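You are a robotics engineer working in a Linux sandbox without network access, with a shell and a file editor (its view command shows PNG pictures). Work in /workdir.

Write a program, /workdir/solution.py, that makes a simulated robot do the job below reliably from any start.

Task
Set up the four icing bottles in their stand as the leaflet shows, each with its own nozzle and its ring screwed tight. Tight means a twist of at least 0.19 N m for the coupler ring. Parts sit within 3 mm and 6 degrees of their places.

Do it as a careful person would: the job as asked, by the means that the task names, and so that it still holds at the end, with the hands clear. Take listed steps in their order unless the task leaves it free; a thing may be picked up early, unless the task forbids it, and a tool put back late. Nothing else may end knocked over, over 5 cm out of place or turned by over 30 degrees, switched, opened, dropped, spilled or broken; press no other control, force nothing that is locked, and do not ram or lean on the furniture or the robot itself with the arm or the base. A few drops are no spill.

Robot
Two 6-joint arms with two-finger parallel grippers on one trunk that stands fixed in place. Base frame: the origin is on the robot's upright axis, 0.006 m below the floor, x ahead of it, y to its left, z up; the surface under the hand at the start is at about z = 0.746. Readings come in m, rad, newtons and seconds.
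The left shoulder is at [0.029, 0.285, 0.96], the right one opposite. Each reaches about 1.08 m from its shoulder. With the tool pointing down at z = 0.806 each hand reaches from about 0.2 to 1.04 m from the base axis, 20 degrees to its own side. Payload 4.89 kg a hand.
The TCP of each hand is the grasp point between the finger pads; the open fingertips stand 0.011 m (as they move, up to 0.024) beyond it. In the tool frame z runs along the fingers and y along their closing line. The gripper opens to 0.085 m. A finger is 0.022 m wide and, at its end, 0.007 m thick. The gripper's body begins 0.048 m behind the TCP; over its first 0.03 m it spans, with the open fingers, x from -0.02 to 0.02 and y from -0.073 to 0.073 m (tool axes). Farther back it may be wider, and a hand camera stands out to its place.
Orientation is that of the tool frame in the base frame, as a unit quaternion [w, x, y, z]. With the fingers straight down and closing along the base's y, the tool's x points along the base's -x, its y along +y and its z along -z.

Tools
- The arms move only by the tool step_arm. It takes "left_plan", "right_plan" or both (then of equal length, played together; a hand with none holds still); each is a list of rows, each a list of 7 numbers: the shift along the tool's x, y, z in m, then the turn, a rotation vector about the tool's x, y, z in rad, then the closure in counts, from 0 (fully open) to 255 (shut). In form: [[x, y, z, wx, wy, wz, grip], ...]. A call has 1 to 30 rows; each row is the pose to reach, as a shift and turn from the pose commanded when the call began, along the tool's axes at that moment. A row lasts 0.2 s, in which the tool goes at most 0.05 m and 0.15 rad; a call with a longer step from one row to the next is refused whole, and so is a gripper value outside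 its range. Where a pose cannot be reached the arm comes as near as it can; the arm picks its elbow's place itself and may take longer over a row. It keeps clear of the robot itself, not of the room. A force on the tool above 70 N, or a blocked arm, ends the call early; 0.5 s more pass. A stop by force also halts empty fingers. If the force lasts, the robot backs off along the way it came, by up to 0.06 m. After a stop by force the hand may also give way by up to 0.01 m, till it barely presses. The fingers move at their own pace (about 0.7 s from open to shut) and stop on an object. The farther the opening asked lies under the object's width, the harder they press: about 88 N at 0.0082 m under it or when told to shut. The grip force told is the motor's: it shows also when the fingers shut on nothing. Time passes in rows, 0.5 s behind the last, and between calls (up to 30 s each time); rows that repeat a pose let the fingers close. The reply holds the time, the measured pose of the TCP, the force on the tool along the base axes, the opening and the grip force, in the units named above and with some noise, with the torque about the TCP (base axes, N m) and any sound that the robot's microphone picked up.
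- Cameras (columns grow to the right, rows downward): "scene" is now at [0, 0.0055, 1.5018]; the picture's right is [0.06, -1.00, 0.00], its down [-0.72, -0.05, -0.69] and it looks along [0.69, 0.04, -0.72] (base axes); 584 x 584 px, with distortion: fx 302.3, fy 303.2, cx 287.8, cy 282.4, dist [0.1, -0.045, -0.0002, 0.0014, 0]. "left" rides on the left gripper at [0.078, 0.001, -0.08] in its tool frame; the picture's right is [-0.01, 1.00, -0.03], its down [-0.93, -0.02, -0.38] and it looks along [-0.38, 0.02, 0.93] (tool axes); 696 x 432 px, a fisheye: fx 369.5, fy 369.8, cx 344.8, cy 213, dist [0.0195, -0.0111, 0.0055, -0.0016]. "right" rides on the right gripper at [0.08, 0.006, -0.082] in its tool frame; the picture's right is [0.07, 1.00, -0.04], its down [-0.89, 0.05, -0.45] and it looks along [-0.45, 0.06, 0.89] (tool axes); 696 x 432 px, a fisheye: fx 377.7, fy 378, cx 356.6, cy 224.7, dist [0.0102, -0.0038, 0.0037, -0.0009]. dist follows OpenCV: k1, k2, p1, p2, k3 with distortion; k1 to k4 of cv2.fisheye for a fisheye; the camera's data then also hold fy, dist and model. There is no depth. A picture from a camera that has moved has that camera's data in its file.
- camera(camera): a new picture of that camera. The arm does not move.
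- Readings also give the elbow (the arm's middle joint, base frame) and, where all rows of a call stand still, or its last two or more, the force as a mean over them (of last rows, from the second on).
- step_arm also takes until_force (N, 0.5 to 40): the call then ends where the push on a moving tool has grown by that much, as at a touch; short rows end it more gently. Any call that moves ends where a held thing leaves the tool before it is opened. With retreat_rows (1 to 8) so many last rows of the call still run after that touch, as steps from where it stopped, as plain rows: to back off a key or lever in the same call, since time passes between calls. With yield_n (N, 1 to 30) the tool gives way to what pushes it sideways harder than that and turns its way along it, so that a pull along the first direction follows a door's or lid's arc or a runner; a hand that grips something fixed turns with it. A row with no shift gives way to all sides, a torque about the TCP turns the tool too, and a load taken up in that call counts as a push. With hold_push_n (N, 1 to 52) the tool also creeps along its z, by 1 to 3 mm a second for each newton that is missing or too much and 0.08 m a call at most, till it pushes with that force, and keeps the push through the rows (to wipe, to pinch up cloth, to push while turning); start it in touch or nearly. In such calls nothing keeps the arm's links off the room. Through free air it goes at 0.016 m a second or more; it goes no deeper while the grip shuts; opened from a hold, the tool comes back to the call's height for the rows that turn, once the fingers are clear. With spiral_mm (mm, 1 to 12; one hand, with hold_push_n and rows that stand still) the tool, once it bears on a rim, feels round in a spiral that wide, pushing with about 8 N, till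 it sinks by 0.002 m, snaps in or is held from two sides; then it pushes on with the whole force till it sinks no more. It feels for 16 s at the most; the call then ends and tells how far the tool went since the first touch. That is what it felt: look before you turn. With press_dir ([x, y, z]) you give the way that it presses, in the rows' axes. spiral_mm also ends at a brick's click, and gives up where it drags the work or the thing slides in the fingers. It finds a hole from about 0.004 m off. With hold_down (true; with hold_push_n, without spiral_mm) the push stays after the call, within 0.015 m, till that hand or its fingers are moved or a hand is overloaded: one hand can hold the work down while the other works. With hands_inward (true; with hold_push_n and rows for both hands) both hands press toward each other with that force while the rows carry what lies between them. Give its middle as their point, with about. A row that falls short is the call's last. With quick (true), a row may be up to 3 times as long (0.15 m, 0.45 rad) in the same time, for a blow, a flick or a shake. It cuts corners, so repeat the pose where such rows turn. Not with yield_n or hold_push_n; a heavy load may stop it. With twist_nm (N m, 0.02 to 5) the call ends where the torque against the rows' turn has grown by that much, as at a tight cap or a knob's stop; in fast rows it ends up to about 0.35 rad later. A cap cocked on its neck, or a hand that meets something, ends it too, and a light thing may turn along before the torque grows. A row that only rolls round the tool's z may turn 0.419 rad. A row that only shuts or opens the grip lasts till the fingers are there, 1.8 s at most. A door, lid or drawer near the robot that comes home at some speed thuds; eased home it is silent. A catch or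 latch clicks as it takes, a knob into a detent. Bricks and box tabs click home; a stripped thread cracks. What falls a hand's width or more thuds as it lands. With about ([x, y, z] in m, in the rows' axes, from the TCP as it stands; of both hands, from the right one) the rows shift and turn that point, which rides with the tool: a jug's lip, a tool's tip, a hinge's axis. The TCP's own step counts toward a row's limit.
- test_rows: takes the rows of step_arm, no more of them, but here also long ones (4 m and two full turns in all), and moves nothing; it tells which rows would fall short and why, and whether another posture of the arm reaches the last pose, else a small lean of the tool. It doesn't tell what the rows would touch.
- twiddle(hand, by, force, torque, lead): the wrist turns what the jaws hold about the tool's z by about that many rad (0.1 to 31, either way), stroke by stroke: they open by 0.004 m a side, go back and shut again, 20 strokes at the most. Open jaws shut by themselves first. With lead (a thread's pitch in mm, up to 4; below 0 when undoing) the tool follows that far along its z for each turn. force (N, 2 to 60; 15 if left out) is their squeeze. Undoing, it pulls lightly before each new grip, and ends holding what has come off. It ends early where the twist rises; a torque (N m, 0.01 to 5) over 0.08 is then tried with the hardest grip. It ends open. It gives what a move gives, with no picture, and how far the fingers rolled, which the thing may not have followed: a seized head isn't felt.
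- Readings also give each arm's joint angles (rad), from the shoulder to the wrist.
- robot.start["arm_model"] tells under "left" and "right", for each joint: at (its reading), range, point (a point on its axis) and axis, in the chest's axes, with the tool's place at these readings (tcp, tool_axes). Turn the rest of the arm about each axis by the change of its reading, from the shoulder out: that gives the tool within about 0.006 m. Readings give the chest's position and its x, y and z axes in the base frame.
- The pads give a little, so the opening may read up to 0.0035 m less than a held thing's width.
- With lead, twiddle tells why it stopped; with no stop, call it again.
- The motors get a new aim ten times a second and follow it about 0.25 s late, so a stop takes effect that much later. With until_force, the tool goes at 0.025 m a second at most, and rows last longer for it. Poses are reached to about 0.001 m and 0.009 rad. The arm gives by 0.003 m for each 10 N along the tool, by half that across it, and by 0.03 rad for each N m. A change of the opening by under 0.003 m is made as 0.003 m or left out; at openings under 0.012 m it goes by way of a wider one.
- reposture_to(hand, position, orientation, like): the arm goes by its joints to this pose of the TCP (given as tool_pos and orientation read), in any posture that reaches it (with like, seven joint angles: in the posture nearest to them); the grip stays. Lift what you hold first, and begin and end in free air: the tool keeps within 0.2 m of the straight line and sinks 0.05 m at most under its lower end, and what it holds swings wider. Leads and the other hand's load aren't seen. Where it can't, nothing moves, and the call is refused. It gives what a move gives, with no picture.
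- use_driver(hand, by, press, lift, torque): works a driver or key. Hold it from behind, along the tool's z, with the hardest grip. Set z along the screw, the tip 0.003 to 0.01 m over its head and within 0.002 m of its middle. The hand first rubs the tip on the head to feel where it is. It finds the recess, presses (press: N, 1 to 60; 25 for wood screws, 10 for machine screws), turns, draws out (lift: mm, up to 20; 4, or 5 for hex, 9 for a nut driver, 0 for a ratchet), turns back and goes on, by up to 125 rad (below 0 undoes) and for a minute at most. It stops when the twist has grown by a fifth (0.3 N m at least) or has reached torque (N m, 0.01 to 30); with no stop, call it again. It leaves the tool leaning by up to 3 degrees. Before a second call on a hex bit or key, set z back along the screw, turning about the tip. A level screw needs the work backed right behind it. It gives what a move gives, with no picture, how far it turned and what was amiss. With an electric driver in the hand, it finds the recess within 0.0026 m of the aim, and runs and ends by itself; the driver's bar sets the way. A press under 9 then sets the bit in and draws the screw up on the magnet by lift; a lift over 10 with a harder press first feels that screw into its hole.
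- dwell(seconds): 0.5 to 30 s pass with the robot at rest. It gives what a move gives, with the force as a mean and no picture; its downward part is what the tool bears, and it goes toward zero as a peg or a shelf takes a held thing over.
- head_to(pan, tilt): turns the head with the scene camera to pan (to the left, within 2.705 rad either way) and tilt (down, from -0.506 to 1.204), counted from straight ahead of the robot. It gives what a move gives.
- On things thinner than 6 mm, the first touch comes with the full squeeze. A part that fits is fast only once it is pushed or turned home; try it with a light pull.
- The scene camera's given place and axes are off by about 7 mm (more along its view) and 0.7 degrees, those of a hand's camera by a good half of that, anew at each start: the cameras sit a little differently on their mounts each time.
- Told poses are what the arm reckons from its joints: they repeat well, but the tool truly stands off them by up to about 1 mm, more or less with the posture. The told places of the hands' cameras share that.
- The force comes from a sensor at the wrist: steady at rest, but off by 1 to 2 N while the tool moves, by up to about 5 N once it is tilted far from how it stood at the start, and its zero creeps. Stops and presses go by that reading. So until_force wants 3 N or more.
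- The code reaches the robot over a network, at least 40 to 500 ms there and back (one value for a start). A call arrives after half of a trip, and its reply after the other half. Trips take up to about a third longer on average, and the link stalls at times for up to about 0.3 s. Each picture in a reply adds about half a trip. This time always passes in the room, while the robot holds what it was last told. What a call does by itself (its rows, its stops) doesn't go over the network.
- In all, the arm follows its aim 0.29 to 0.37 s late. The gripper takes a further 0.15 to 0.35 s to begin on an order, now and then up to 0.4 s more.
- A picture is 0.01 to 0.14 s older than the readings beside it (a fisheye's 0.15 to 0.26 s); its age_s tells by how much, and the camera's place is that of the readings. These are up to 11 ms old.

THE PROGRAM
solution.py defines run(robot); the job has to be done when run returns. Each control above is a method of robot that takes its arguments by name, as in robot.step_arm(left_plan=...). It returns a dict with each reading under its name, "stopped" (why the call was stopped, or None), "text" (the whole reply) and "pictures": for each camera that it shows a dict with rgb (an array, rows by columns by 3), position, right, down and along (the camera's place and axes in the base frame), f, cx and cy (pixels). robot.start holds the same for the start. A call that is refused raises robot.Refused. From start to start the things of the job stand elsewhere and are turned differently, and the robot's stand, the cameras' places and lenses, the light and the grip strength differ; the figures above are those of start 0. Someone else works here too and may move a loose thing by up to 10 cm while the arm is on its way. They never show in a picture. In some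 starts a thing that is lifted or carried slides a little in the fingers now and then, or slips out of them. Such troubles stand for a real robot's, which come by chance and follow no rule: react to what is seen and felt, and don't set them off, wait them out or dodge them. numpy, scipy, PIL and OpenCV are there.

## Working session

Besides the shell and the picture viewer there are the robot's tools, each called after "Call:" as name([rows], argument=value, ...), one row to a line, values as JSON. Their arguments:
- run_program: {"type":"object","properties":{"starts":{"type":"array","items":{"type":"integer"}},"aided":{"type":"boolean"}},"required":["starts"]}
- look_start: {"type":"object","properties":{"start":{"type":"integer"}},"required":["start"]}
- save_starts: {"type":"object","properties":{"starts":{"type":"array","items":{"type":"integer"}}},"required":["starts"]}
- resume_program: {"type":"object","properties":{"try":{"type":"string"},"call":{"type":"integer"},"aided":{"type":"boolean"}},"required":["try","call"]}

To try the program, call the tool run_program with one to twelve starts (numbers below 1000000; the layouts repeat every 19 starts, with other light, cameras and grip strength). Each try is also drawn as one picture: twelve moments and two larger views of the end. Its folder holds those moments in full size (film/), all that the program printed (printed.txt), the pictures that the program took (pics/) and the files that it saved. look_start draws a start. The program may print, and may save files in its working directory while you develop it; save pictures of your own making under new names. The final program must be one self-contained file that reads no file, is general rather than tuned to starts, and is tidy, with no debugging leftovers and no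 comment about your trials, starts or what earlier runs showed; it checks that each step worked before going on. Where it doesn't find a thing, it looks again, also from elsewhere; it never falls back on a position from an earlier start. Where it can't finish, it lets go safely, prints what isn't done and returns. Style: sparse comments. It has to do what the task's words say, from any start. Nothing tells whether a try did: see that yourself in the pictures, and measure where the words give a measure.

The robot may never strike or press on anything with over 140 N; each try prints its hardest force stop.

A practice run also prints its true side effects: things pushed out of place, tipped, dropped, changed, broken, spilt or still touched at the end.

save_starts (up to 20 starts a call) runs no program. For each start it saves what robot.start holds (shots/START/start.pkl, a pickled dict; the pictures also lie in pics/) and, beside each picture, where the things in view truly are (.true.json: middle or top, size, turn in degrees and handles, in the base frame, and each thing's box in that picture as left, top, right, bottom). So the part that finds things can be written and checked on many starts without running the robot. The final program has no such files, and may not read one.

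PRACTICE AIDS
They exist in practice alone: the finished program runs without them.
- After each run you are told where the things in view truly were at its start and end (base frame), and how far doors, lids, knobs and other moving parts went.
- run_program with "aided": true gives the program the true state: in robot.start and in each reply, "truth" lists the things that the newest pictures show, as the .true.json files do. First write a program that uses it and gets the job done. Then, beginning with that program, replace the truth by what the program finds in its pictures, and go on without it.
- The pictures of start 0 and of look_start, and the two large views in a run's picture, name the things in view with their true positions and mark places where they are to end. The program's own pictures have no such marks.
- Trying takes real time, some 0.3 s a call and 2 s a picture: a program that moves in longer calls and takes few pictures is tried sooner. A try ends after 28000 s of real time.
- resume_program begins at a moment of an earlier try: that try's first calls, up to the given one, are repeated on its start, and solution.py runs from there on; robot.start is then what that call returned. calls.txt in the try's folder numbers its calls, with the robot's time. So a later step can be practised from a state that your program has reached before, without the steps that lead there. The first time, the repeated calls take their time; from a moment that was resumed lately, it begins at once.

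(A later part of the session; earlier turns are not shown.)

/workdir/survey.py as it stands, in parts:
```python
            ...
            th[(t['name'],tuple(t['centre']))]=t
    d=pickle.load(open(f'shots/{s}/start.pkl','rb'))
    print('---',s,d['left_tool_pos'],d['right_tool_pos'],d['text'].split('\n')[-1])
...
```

View /workdir/v/sc0.png

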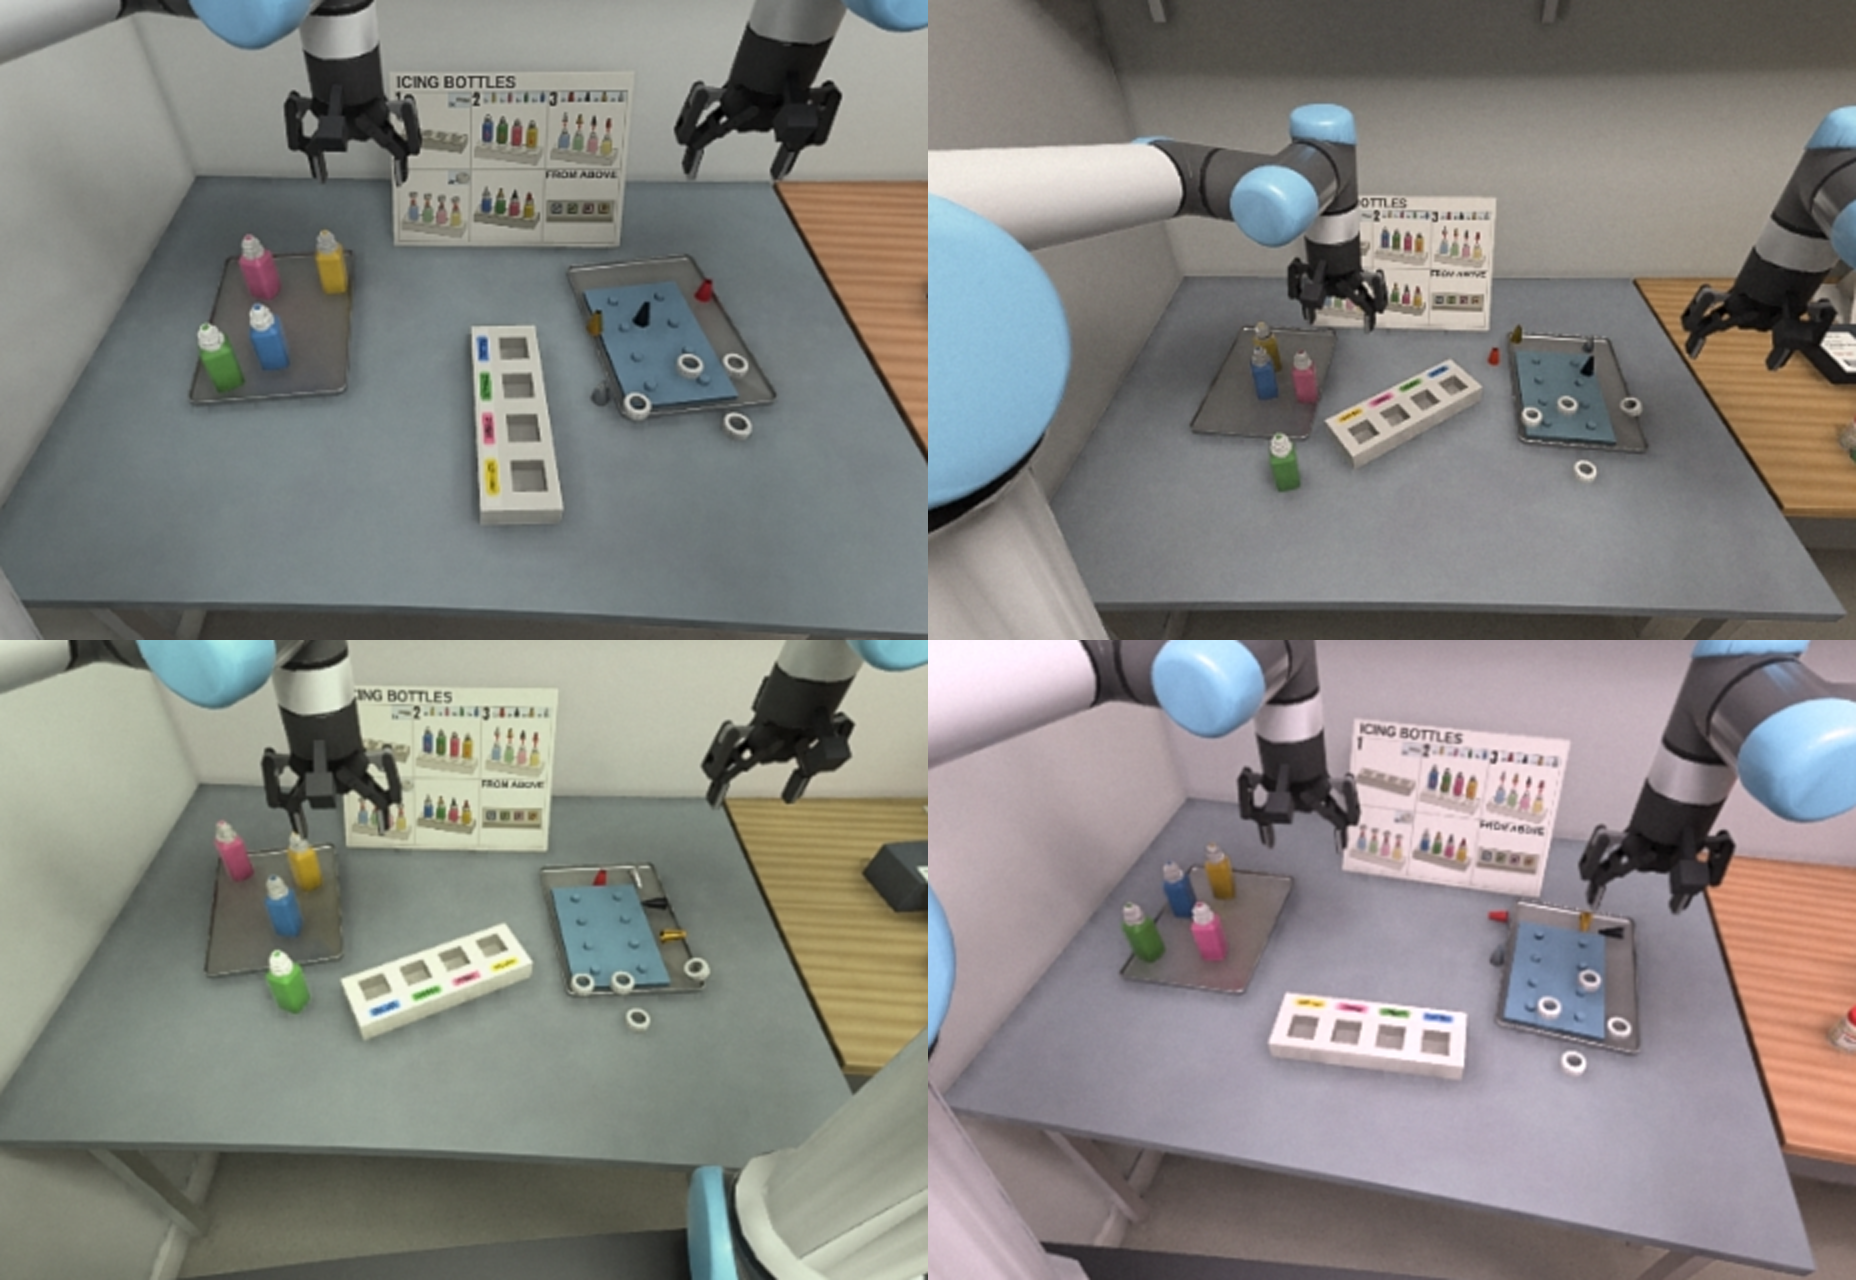

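View /workdir/v/sc4.png

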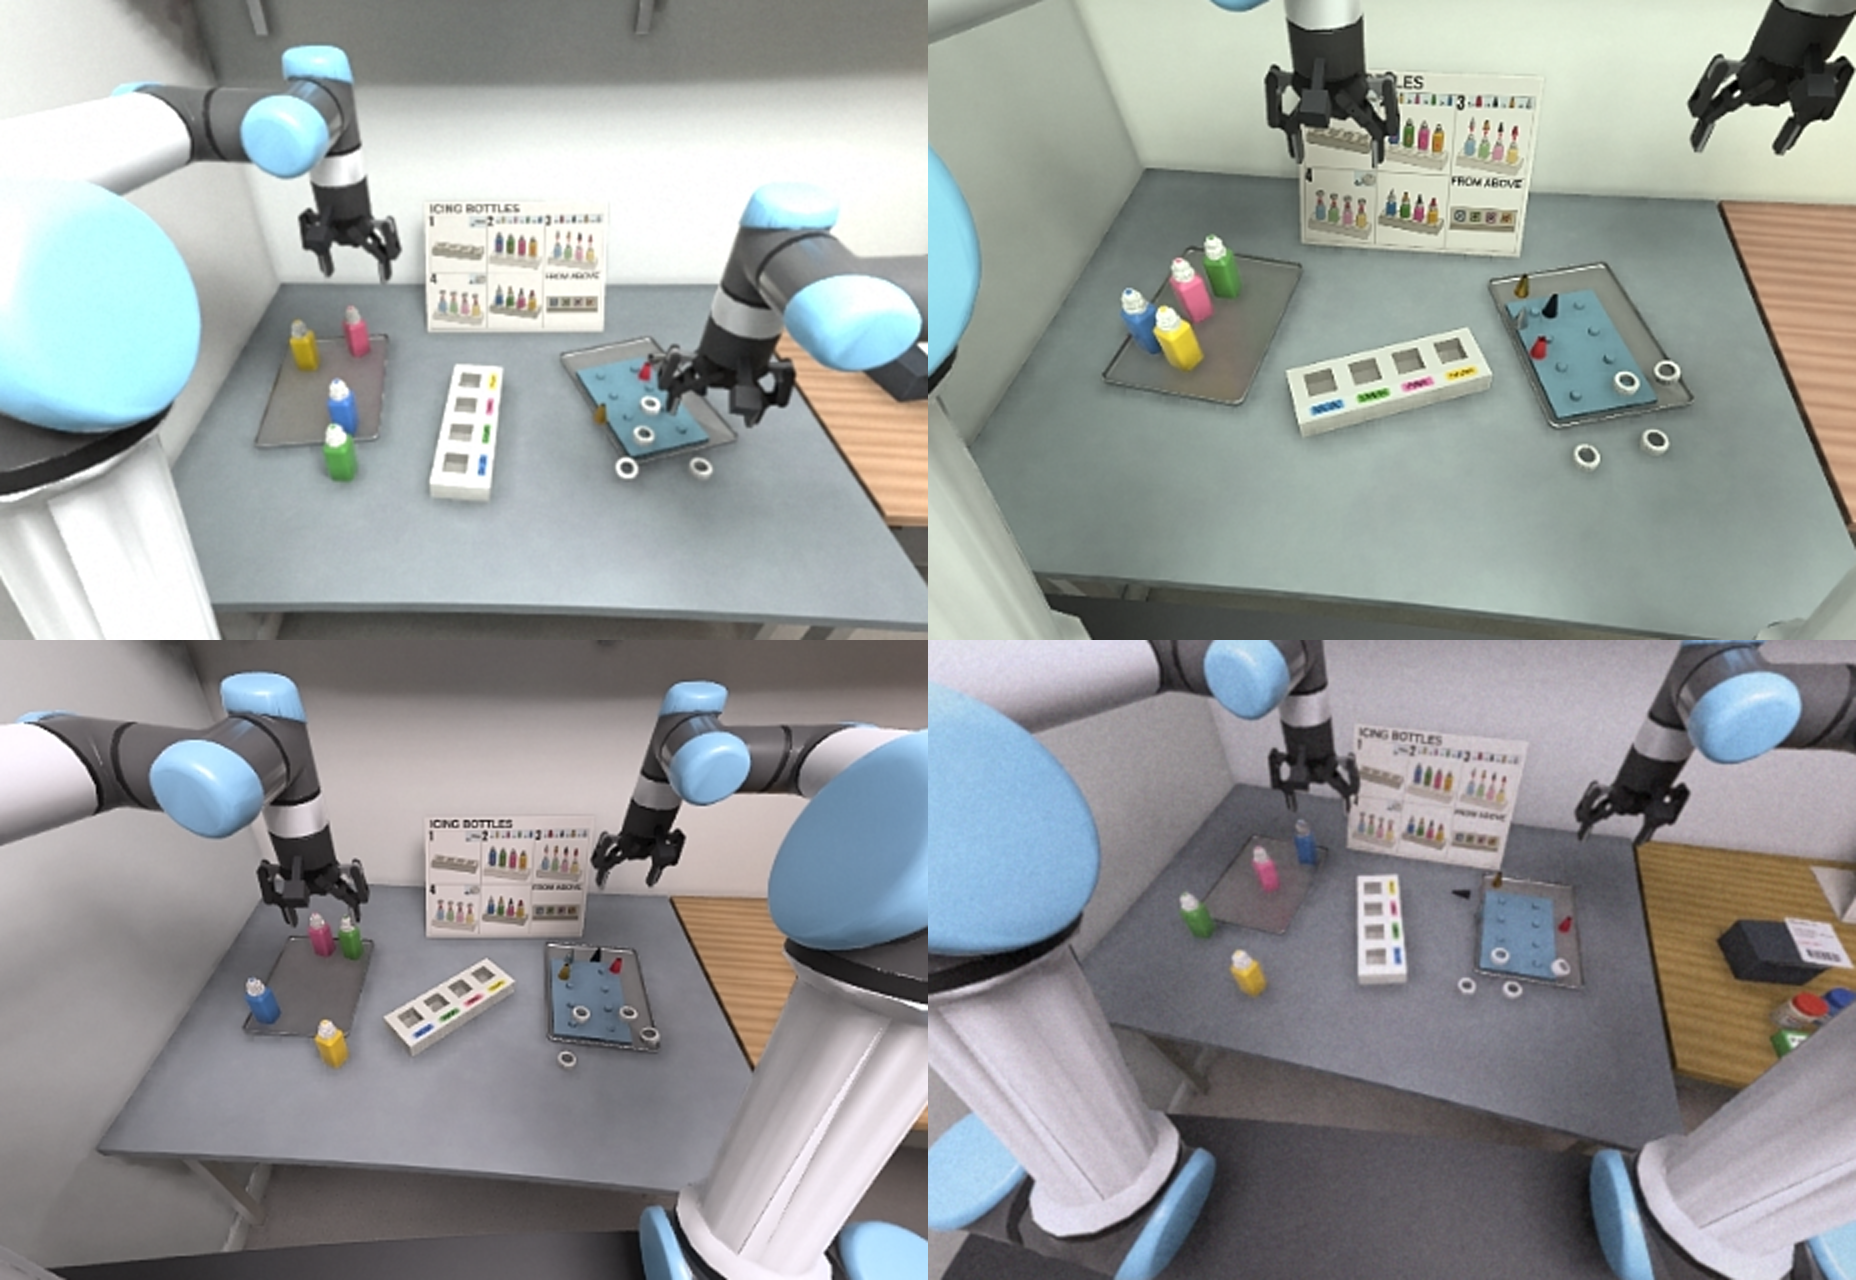

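View /workdir/v/sc8.png

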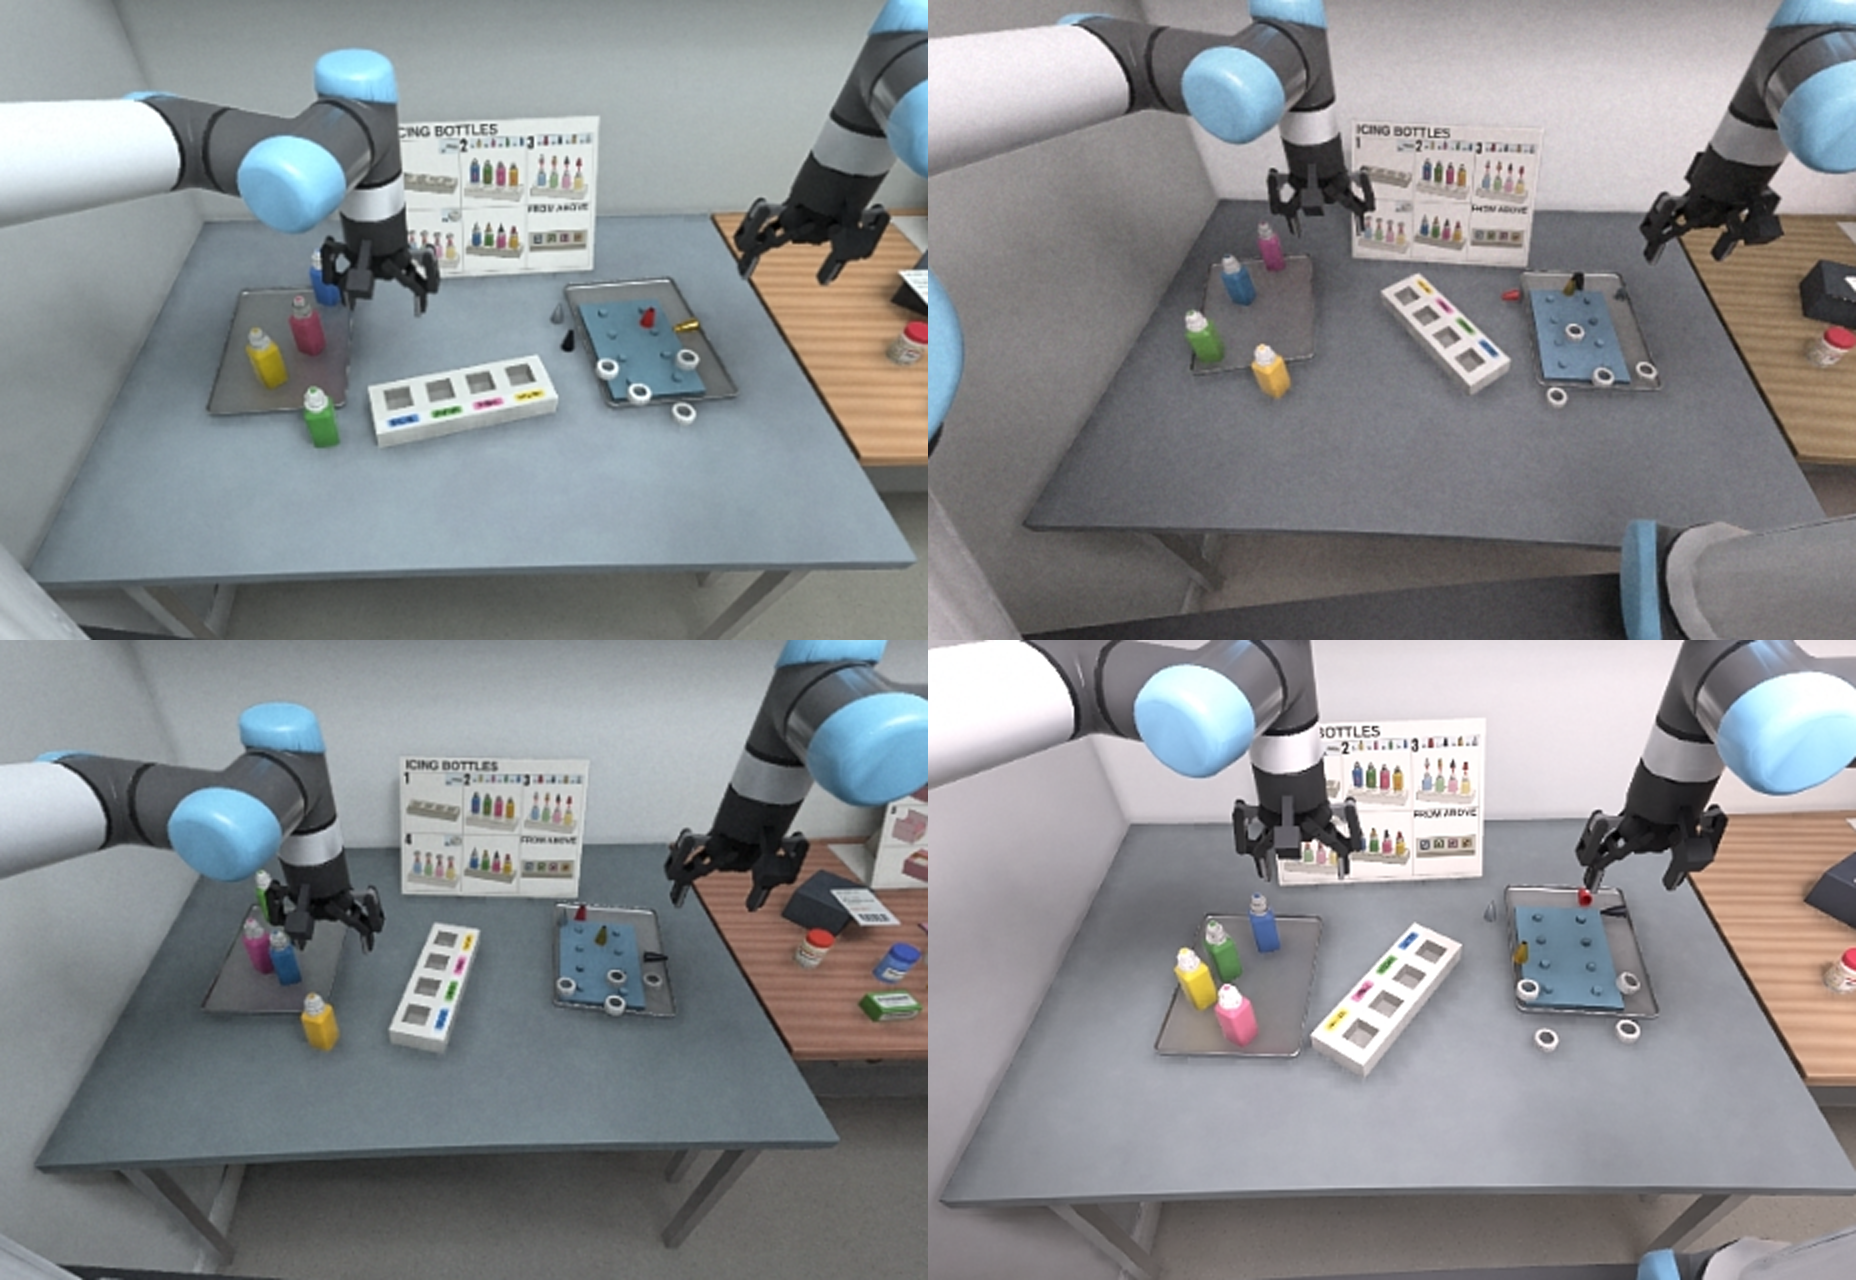

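```bash
cd /workdir; mkdir -p dev; cat > dev/base0.py <<'E'
import numpy as np, cv2, pickle
from scipy.spatial.transform import Rotation as Rot
def rv(v): return Rot.from_rotvec(v).as_matrix()
def Rz(a): return rv([0,0,a])
DOWN=np.diag([-1.,1,-1])
def qmat(q): return Rot.from_quat([q[1],q[2],q[3],q[0]]).as_matrix()
class B:
    def __init__(s,robot):
        s.r=robot; s.last=robot.start; s.grip={'left':0,'right':0}; s.n=0
    def pose(s,h): return np.array(s.last[h+'_tool_pos']), qmat(s.last[h+'_orientation'])
    def go(s,h,p=None,R=None,grip=None,v=0.04,w=0.12,hold=0,**kw):
        p0,R0=s.pose(h)
        p=p0 if p is None else np.array(p); R=R0 if R is None else R
        if grip is not None: s.grip[h]=grip
        d=R0.T@(p-p0); a=Rot.from_matrix(R0.T@R).as_rotvec()
        n=int(max(1,np.ceil(np.linalg.norm(d)/v),np.ceil(np.linalg.norm(a)/w)))
        if n+hold>30:
            s.go(h,(p+p0)/2,R0@rv(a/2),v=v,w=w,**kw); return s.go(h,p,R,v=v,w=w,hold=hold,**kw)
        rows=[[*map(float,d*k/n),*map(float,a*k/n),s.grip[h]] for k in range(1,n+1)]
        rows+=[rows[-1]]*hold
        s.last=s.r.step_arm(**{h+'_plan':rows},**kw)
        return s.last
    def cam(s,h,name=None):
        r=s.r.camera(camera=h)
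        s.n+=1
        pickle.dump(r,open(f'{name or s.n}.pkl','wb'))
        return r
E
cat dev/base0.py > solution.py; cat >> solution.py <<'E'
def run(robot):
    b=B(robot)
    print([t['name'] for t in robot.start['truth']])
    r=b.go('left',[0.6,0.35,1.1])
    print(r['text']); print(r.keys(), r['pictures'].keys())
    b.go('right',[0.66,-0.02,1.02],rv([0,-0.9,0])@DOWN)
    r=b.cam('right','leaf1'); print(r['text']); print(r.keys())
    b.go('right',[0.78,-0.12,0.98],rv([0,-0.9,0])@DOWN)
    b.cam('right','leaf2')
    b.go('right',[0.78,0.0,0.98],rv([0,-0.9,0])@DOWN)
    b.cam('right','leaf3')
    b.go('right',[0.80,-0.12,0.88],rv([0,-0.9,0])@DOWN)
    b.cam('right','leaf4')
    b.go('right',[0.80,0.0,0.88],rv([0,-0.9,0])@DOWN)
    b.cam('right','leaf5')
    b.go('right',[0.70,-0.25,0.95],DOWN)
    b.go('right',[0.70,-0.21,0.85],DOWN)
    b.cam('right','noz1')
    b.go('right',[0.60,-0.33,0.82],DOWN)
    b.cam('right','ring1')
    b.go('right',[0.53,-0.19,0.83],DOWN)
    b.cam('right','ring2')
    b.go('right',[0.53,-0.035,0.88],DOWN)
    b.cam('right','stand')
    b.go('left',[0.56,0.35,0.93],DOWN)
    b.cam('left','bot1')
    b.go('left',[0.46,0.33,0.93],rv([0,-0.7,0])@DOWN)
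    b.go('left',[0.51,0.33,0.88],rv([0,-0.9,0])@DOWN)
    b.cam('left','bot2')
E
```

```text
(no output)
```

Call:
run_program(starts=[0], aided=true)

```text
start 0: the program ran to its end; ended at 34 s after 25 calls; force stops 0; side effects: none; picture: runs/003_start0/film.png
truly, at the start (base frame, m): bottle stand middle [0.489, -0.035, 0.766], turned -175.0 degrees; blue icing bottle middle [0.58, 0.332, 0.81], turned -76.0 degrees; green icing bottle middle [0.538, 0.391, 0.81], turned -150.0 degrees; pink icing bottle middle [0.729, 0.389, 0.81], turned 75.0 degrees; yellow icing bottle middle [0.749, 0.272, 0.81], turned 98.0 degrees; round icing nozzle middle [0.538, -0.168, 0.767], turned -40.0 degrees; star icing nozzle middle [0.664, -0.17, 0.78], turned 157.0 degrees; petal icing nozzle middle [0.684, -0.246, 0.782], turned 176.0 degrees; drop icing nozzle middle [0.757, -0.36, 0.768], turned -145.0 degrees; coupler ring middle [0.513, -0.213, 0.768], turned -108.0 degrees; coupler ring middle [0.498, -0.349, 0.754], turned -82.0 degrees; coupler ring middle [0.603, -0.371, 0.758], turned -98.0 degrees; coupler ring middle [0.59, -0.301, 0.768], turned 13.0 degrees; nozzle pan middle [0.678, -0.276, 0.757], turned -79.0 degrees; bottle pan middle [0.663, 0.345, 0.753], turned -82.0 degrees
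truly, at the end (base frame, m): bottle stand middle [0.489, -0.035, 0.766], turned -175.0 degrees; blue icing bottle middle [0.58, 0.332, 0.81], turned -76.0 degrees; green icing bottle middle [0.538, 0.391, 0.81], turned -150.0 degrees; pink icing bottle middle [0.729, 0.389, 0.81], turned 75.0 degrees; yellow icing bottle middle [0.749, 0.272, 0.81], turned 98.0 degrees; round icing nozzle middle [0.538, -0.168, 0.767], turned -40.0 degrees; star icing nozzle middle [0.664, -0.17, 0.78], turned 157.0 degrees; petal icing nozzle middle [0.684, -0.246, 0.782], turned 176.0 degrees; drop icing nozzle middle [0.757, -0.36, 0.768], turned -145.0 degrees; coupler ring middle [0.513, -0.213, 0.768], turned -108.0 degrees; coupler ring middle [0.498, -0.349, 0.754], turned -82.0 degrees; coupler ring middle [0.603, -0.371, 0.758], turned -98.0 degrees; coupler ring middle [0.59, -0.301, 0.768], turned 13.0 degrees; bottle pan middle [0.663, 0.345, 0.753], turned -82.0 degrees; nozzle pan middle [0.678, -0.276, 0.757], turned -79.0 degrees; leaflet middle [0.968, -0.022, 0.879], turned -88.0 degrees
['bottle stand', 'blue icing bottle', 'green icing bottle', 'pink icing bottle', 'yellow icing bottle', 'round icing nozzle', 'star icing nozzle', 'petal icing nozzle', 'drop icing nozzle', 'coupler ring', 'coupler ring', 'coupler ring', 'coupler ring', 'nozzle pan', 'bottle pan']
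t: 1.9
left_tool_pos: [0.6, 0.3509, 1.1002]
left_orientation: [0.001, 0.0, 1.0, -0.002]
left_force: [-0.2, -0.2, 0.0]
left_torque: [0.03, -0.03, 0.0]
left_grip_width: 0.0851
left_finger_force: 0.1
left_joint angles: [-0.122, 0.087, 0.0, 1.588, 1.677, 1.567, -0.124]
left_elbow: [0.0981, 0.4179, 1.3831]
right_tool_pos: [0.6061, -0.2645, 1.1032]
right_orientation: [0.001, 0.0, 1.0, 0.0]
right_force: [0.3, 0.1, 0.1]
right_torque: [0.0, 0.04, 0.0]
right_grip_width: 0.0851
right_finger_force: 0.0
right_joint angles: [0.038, 0.145, 0.0, 1.517, 1.662, 1.571, 0.038]
right_elbow: [0.1211, -0.4107, 1.3811]
left joints allow a turn about the tool's z of: [2.793, -3.142]
chest position: [0.0001, 0.0001, 0.9599]
chest axes: [[1.0, 0.0001, 0.0], [-0.0001, 1.0, -0.0001], [0.0, 0.0001, 1.0]]
head pan, tilt: [0.063, 0.803]
dict_keys(['stopped', 'text', 't', 'left_tool_pos', 'left_orientation', 'left_force', 'left_torque', 'left_grip_width', 'left_finger_force', 'left_joint angles', 'left_elbow', 'right_tool_pos', 'right_orientation', 'right_force', 'right_torque', 'right_grip_width', 'right_finger_force', 'right_joint angles', 'right_elbow', "left joints allow a turn about the tool's z of", 'chest position', 'chest axes', 'head pan, tilt', 'truth', 'pictures']) dict_keys([])
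taken
dict_keys(['stopped', 'text', 'taken', 'truth', 'pictures'])
```

```bash
cd /workdir; ls -R runs/003_start0 | head -70; cat runs/003_start0/calls.txt | cut -c1-200; python3 -c "
import pickle,cv2,numpy as np
L=lambda n: pickle.load(open(f'runs/003_start0/{n}.pkl','rb'))['pictures']['right']['rgb'][::-1,::-1,::-1]
cv2.imwrite('v/a.png',cv2.resize(L('leaf1'),None,fx=2,fy=2,interpolation=cv2.INTER_CUBIC))
cv2.imwrite('v/b.png',np.vstack([np.hstack([L('leaf3'),L('leaf2')]),np.hstack([L('leaf5'),L('leaf4')])]))
"
```

```text
runs/003_start0:
bot1.pkl
bot2.pkl
calls.txt
film
film.png
leaf1.pkl
leaf2.pkl
leaf3.pkl
leaf4.pkl
leaf5.pkl
noz1.pkl
pics
printed.txt
ring1.pkl
ring2.pkl
solution.py
stand.pkl

runs/003_start0/film:
00_0s.png
01_7s.png
02_7s.png
03_12s.png
04_12s.png
05_17s.png
06_17s.png
07_24s.png
08_24s.png
09_29s.png
10_29s.png
11_34s.png

runs/003_start0/pics:
000_left.json
000_left.png
000_right.json
000_right.png
000_scene.json
000_scene.png
003_right.json
003_right.png
006_right.json
006_right.png
008_right.json
008_right.png
010_right.json
010_right.png
013_right.json
013_right.png
017_right.json
017_right.png
019_right.json
019_right.png
022_right.json
022_right.png
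024_right.json
024_right.png
027_left.json
027_left.png
030_left.json
030_left.png
1 1.9 s step_arm
2 4.4 s step_arm
3 4.8 s camera
4 6.9 s step_arm
5 7.2 s camera
6 9.2 s step_arm
7 9.5 s camera
8 11.6 s step_arm
9 12.0 s camera
10 14.0 s step_arm
11 14.4 s camera
12 17.2 s step_arm
13 18.8 s step_arm
14 19.3 s camera
15 21.4 s step_arm
16 21.8 s camera
17 23.9 s step_arm
18 24.2 s camera
19 26.4 s step_arm
20 26.8 s camera
21 28.9 s step_arm
22 29.3 s camera
23 31.7 s step_arm
24 33.1 s step_arm
25 33.4 s camera
```

View /workdir/v/b.png

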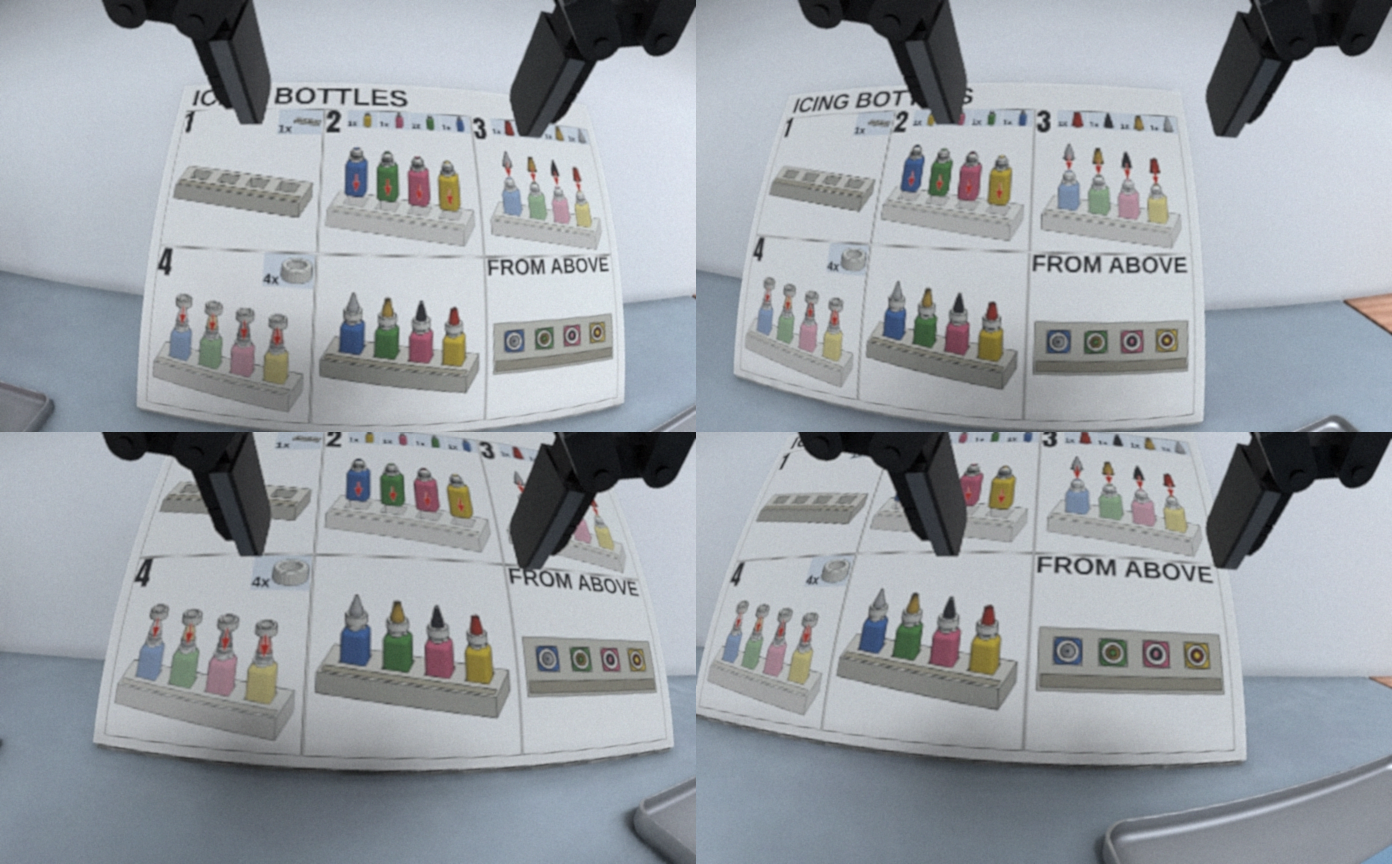

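```bash
cd /workdir; python3 -c "
import pickle,cv2,numpy as np
L=lambda n: list(pickle.load(open(f'runs/003_start0/{n}.pkl','rb'))['pictures'].values())[0]['rgb'][::-1,::-1,::-1]
cv2.imwrite('v/b.png',np.vstack([np.hstack([L('noz1'),L('ring1')]),np.hstack([L('ring2'),L('stand')]),np.hstack([L('bot1'),L('bot2')])]))
"
```

```text
(no output)
```

View /workdir/v/b.png

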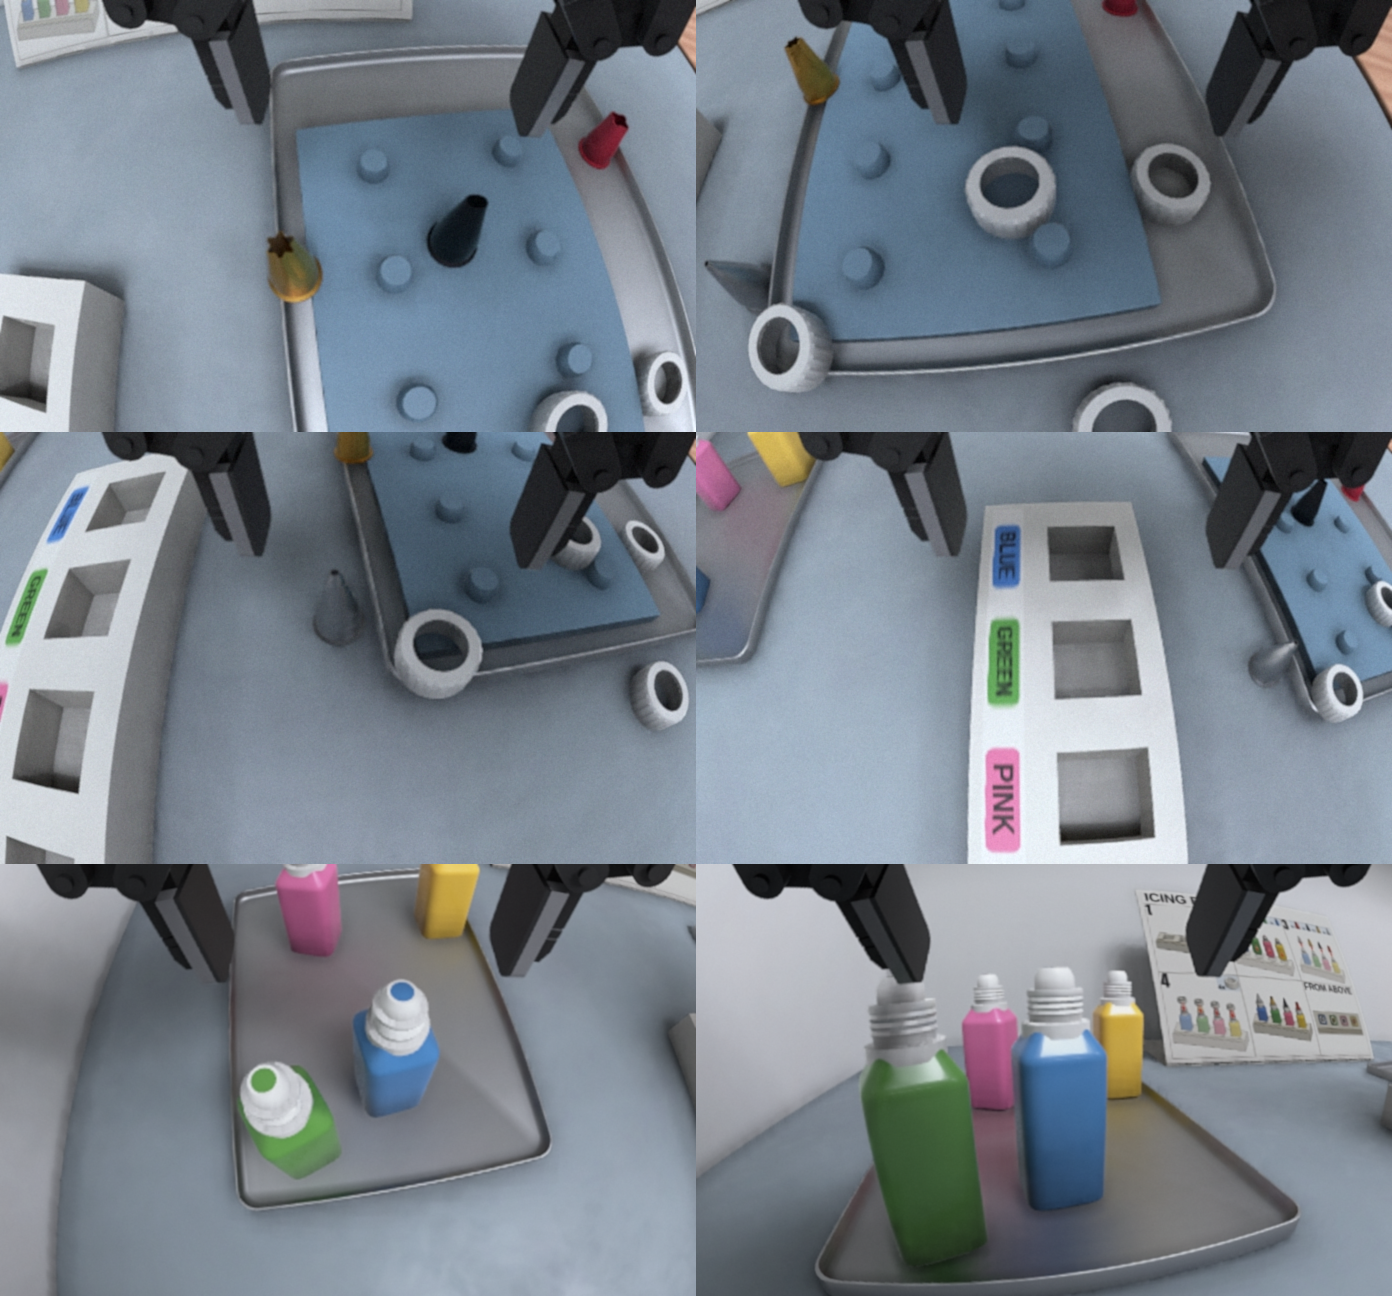

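Call:
save_starts(starts=[19,20,21,22,23,24,25,26,27,28,29,30,31,32,33,34,35,36,37])

```text
shots/19: start.pkl, pics/000_scene.true.json, pics/000_right.true.json, pics/000_left.true.json
shots/20: start.pkl, pics/000_scene.true.json, pics/000_right.true.json, pics/000_left.true.json
shots/21: start.pkl, pics/000_scene.true.json, pics/000_right.true.json, pics/000_left.true.json
shots/22: start.pkl, pics/000_scene.true.json, pics/000_right.true.json, pics/000_left.true.json
shots/23: start.pkl, pics/000_scene.true.json, pics/000_right.true.json, pics/000_left.true.json
shots/24: start.pkl, pics/000_scene.true.json, pics/000_right.true.json, pics/000_left.true.json
shots/25: start.pkl, pics/000_scene.true.json, pics/000_right.true.json, pics/000_left.true.json
shots/26: start.pkl, pics/000_scene.true.json, pics/000_right.true.json, pics/000_left.true.json
shots/27: start.pkl, pics/000_scene.true.json, pics/000_right.true.json, pics/000_left.true.json
shots/28: start.pkl, pics/000_scene.true.json, pics/000_right.true.json, pics/000_left.true.json
shots/29: start.pkl, pics/000_scene.true.json, pics/000_right.true.json, pics/000_left.true.json
shots/30: start.pkl, pics/000_scene.true.json, pics/000_right.true.json, pics/000_left.true.json
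shots/31: start.pkl, pics/000_scene.true.json, pics/000_right.true.json, pics/000_left.true.json
shots/32: start.pkl, pics/000_scene.true.json, pics/000_right.true.json, pics/000_left.true.json
shots/33: start.pkl, pics/000_scene.true.json, pics/000_right.true.json, pics/000_left.true.json
shots/34: start.pkl, pics/000_scene.true.json, pics/000_right.true.json, pics/000_left.true.json
shots/35: start.pkl, pics/000_scene.true.json, pics/000_right.true.json, pics/000_left.true.json
shots/36: start.pkl, pics/000_scene.true.json, pics/000_right.true.json, pics/000_left.true.json
shots/37: start.pkl, pics/000_scene.true.json, pics/000_right.true.json, pics/000_left.true.json
```

```bash
cd /workdir; pip list 2>/dev/null | head -40; which gcc g++ cc; python3 - <<'E'
import json,pickle,numpy as np,cv2
def T(s):
    th={}
    for c in ['scene','left','right']:
        for t in json.load(open(f'shots/{s}/pics/000_{c}.true.json'))['things']:
            th[(t['name'],tuple(t['centre']))]=t
    return list(th.values())
for s in [0,19,2,21]:
    print(s,[(t['name'][:6],t['centre'],t['yaw'],t['tilt']) for t in T(s)][:13])
E
```

```text
0 [('bottle', [0.489, -0.035, 0.766], -175.0, 0), ('blue i', [0.58, 0.332, 0.81], -76.0, 0), ('green ', [0.538, 0.391, 0.81], -150.0, 0), ('pink i', [0.729, 0.389, 0.81], 75.0, 0), ('yellow', [0.749, 0.272, 0.81], 98.0, 0), ('round ', [0.538, -0.168, 0.767], -40.0, 0), ('star i', [0.664, -0.17, 0.78], 157.0, 0), ('petal ', [0.684, -0.246, 0.782], 176.0, 0), ('drop i', [0.757, -0.36, 0.768], -145.0, 0), ('couple', [0.513, -0.213, 0.768], -108.0, 0), ('couple', [0.498, -0.349, 0.754], -82.0, 0), ('couple', [0.603, -0.371, 0.758], -98.0, 0), ('couple', [0.59, -0.301, 0.768], 13.0, 0)]
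19 [('bottle', [0.489, -0.035, 0.766], -175.0, 0), ('blue i', [0.58, 0.332, 0.81], -76.0, 0), ('green ', [0.538, 0.391, 0.81], -150.0, 0), ('pink i', [0.729, 0.389, 0.81], 75.0, 0), ('yellow', [0.749, 0.272, 0.81], 98.0, 0), ('round ', [0.538, -0.168, 0.767], -40.0, 0), ('star i', [0.664, -0.17, 0.78], 157.0, 0), ('petal ', [0.684, -0.246, 0.782], 176.0, 0), ('drop i', [0.757, -0.36, 0.768], -145.0, 0), ('couple', [0.513, -0.213, 0.768], -108.0, 0), ('couple', [0.498, -0.349, 0.754], -82.0, 0), ('couple', [0.603, -0.371, 0.758], -98.0, 0), ('couple', [0.59, -0.301, 0.768], 13.0, 0)]
2 [('bottle', [0.575, -0.025, 0.755], -70.0, 0), ('blue i', [0.727, 0.238, 0.799], 169.0, 0), ('green ', [0.561, 0.213, 0.795], -118.0, 0), ('pink i', [0.883, 0.348, 0.799], -56.0, 0), ('yellow', [0.846, 0.213, 0.799], 127.0, 0), ('round ', [0.797, -0.429, 0.747], 142.0, 107), ('star i', [0.639, -0.447, 0.753], 1.0, 86), ('petal ', [0.722, -0.435, 0.753], -12.0, 88), ('drop i', [0.796, -0.355, 0.757], 98.0, 0), ('couple', [0.559, -0.457, 0.755], -169.0, 32), ('couple', [0.54, -0.326, 0.757], 3.0, 0), ('couple', [0.542, -0.261, 0.757], 82.0, 0), ('couple', [0.474, -0.335, 0.743], -164.0, 0)]
21 [('bottle', [0.575, -0.025, 0.755], -70.0, 0), ('blue i', [0.727, 0.238, 0.799], 169.0, 0), ('green ', [0.561, 0.213, 0.795], -118.0, 0), ('pink i', [0.883, 0.348, 0.799], -56.0, 0), ('yellow', [0.846, 0.213, 0.799], 127.0, 0), ('round ', [0.796, -0.428, 0.747], 144.0, 107), ('star i', [0.639, -0.447, 0.753], 0.0, 86), ('petal ', [0.722, -0.438, 0.748], 34.0, 103), ('drop i', [0.796, -0.355, 0.757], 98.0, 0), ('couple', [0.559, -0.457, 0.755], -169.0, 32), ('couple', [0.54, -0.326, 0.757], 3.0, 0), ('couple', [0.542, -0.261, 0.757], 82.0, 0), ('couple', [0.474, -0.335, 0.743], -164.0, 0)]which: no gcc in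 (/usr/local/sbin:/usr/local/bin:/usr/sbin:/usr/bin:/sbin:/bin)
which: no g++ in (/usr/local/sbin:/usr/local/bin:/usr/sbin:/usr/bin:/sbin:/bin)
which: no cc in (/usr/local/sbin:/usr/local/bin:/usr/sbin:/usr/bin:/sbin:/bin)
```

```bash
cd /workdir; python3 - <<'E'
import json,pickle,numpy as np,cv2
def T(s):
    th={}
    for c in ['scene','left','right']:
        for t in json.load(open(f'shots/{s}/pics/000_{c}.true.json'))['things']:
            th[(t['name'],tuple(t['centre']))]=t
    return list(th.values())
for s in range(19):
    a,b=T(s),T(s+19)
    for t in b:
        if not any(u['name']==t['name'] and np.linalg.norm(np.subtract(u['centre'],t['centre']))<0.002 and abs(u['tilt']-t['tilt'])<3 for u in a) and ('icing' in t['name'] or 'ring' in t['name']): print(s,t['name'],t['centre'],t['yaw'],t['tilt'])
ims=[]
for s in range(12,38):
    im=pickle.load(open(f'shots/{s}/start.pkl','rb'))['pictures']['scene']
    p=np.array([1.0,-0.0,0.87])-im['position']; u=int(im['cx']+im['f']*p@im['right']/(p@im['along'])); v=int(im['cy']+im['f']*p@im['down']/(p@im['along']))
    ims.append(cv2.resize(im['rgb'][v-55:v+55,u-75:u+75],None,fx=2,fy=2,interpolation=cv2.INTER_CUBIC))
ims=ims[:25]
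cv2.imwrite('v/a.png',np.vstack([np.hstack(ims[i:i+5]) for i in range(0,25,5)])[...,::-1])
for s in range(0,38,3):
    d=pickle.load(open(f'shots/{s}/start.pkl','rb'))
    for h in ['left','right']:
        c=d['pictures'][h]; print(s,h,np.round(c['position']-d[h+'_tool_pos'],3),c['along'],c['f'],c['model'],c['rgb'].shape,end=' | ')
    print(d['pictures']['scene']['rgb'].shape,d['pictures']['scene']['f'],d['pictures']['scene']['model'])
E
```

```text
2 petal icing nozzle [0.722, -0.438, 0.748] 34.0 103
3 petal icing nozzle [0.781, -0.346, 0.761] -53.0 103
3 drop icing nozzle [0.797, -0.136, 0.758] -152.0 101
7 petal icing nozzle [0.756, -0.128, 0.75] 161.0 103
9 petal icing nozzle [0.75, -0.432, 0.756] 82.0 103
9 drop icing nozzle [0.741, -0.264, 0.753] -160.0 101
10 petal icing nozzle [0.795, -0.331, 0.767] -177.0 87
11 petal icing nozzle [0.785, -0.457, 0.753] -14.0 87
14 star icing nozzle [0.821, -0.404, 0.754] -167.0 85
18 round icing nozzle [0.806, -0.321, 0.748] -2.0 89
0 left [-0.078  0.001  0.08 ] [ 0.3804  0.0221 -0.9245] 369.5 fisheye (432, 696, 3) | 0 right [-0.079  0.007  0.081] [ 0.4531  0.0645 -0.8891] 377.7 fisheye (432, 696, 3) | (584, 584, 3) 302.3 radial
3 left [-0.08   0.004  0.085] [ 0.3978 -0.061  -0.9154] 356.4 fisheye (432, 696, 3) | 3 right [-0.075  0.002  0.079] [ 0.373   0.0546 -0.9262] 382.1 fisheye (432, 696, 3) | (584, 584, 3) 277.9 radial
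6 left [-0.081  0.003  0.08 ] [ 0.435   0.0595 -0.8984] 372.1 fisheye (432, 696, 3) | 6 right [-0.074  0.005  0.08 ] [ 0.367   0.0225 -0.93  ] 378.0 fisheye (432, 696, 3) | (584, 584, 3) 214.7 radial
9 left [-0.083 -0.005  0.085] [ 0.3654  0.014  -0.9308] 375.1 fisheye (432, 696, 3) | 9 right [-0.079 -0.002  0.079] [ 0.387   0.0165 -0.9219] 388.4 fisheye (432, 696, 3) | (584, 584, 3) 230.9 radial
12 left [-0.074 -0.     0.079] [ 0.3577 -0.0422 -0.9329] 388.8 fisheye (432, 696, 3) | 12 right [-0.075 -0.004  0.08 ] [ 0.3883 -0.0093 -0.9214] 366.4 fisheye (432, 696, 3) | (584, 584, 3) 227.3 radial
15 left [-0.078 -0.     0.082] [ 0.4276 -0.0018 -0.904 ] 365.0 fisheye (432, 696, 3) | 15 right [-0.08   0.004  0.08 ] [ 0.4614  0.059  -0.8853] 394.8 fisheye (432, 696, 3) | (584, 584, 3) 271.9 radial
18 left [-0.076 -0.     0.079] [ 0.4587 -0.0153 -0.8885] 364.1 fisheye (432, 696, 3) | 18 right [-0.079  0.002  0.08 ] [ 0.5058  0.0384 -0.8618] 361.4 fisheye (432, 696, 3) | (584, 584, 3) 252.2 radial
21 left [-0.081 -0.002  0.08 ] [ 0.3522  0.0416 -0.935 ] 373.3 fisheye (432, 696, 3) | 21 right [-0.078  0.002  0.081] [ 0.4299 -0.0691 -0.9002] 357.7 fisheye (432, 696, 3) | (584, 584, 3) 222.1 radial
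24 left [-0.08   0.002  0.082] [ 0.4216 -0.0625 -0.9046] 358.0 fisheye (432, 696, 3) | 24 right [-0.083  0.005  0.083] [ 0.4196 -0.0468 -0.9064] 378.6 fisheye (432, 696, 3) | (584, 584, 3) 271.3 radial
27 left [-0.085 -0.     0.084] [ 0.4738 -0.0057 -0.8806] 373.4 fisheye (432, 696, 3) | 27 right [-0.076 -0.003  0.08 ] [ 0.4849 -0.0566 -0.8727] 358.4 fisheye (432, 696, 3) | (584, 584, 3) 251.4 radial
30 left [-0.079 -0.002  0.083] [ 0.3881 -0.0145 -0.9216] 351.9 fisheye (432, 696, 3) | 30 right [-0.075 -0.002  0.08 ] [ 0.3632  0.0356 -0.9311] 362.8 fisheye (432, 696, 3) | (584, 584, 3) 214.4 radial
33 left [-0.082 -0.005  0.08 ] [ 0.3787  0.0236 -0.9252] 365.5 fisheye (432, 696, 3) | 33 right [-0.078  0.002  0.082] [ 0.4662 -0.0626 -0.8825] 389.3 fisheye (432, 696, 3) | (584, 584, 3) 250.9 radial
36 left [-0.08   0.002  0.081] [ 0.4908 -0.0217 -0.871 ] 345.9 fisheye (432, 696, 3) | 36 right [-0.083  0.002  0.081] [ 0.4759  0.0553 -0.8778] 360.1 fisheye (432, 696, 3) | (584, 584, 3) 210.7 radial
```

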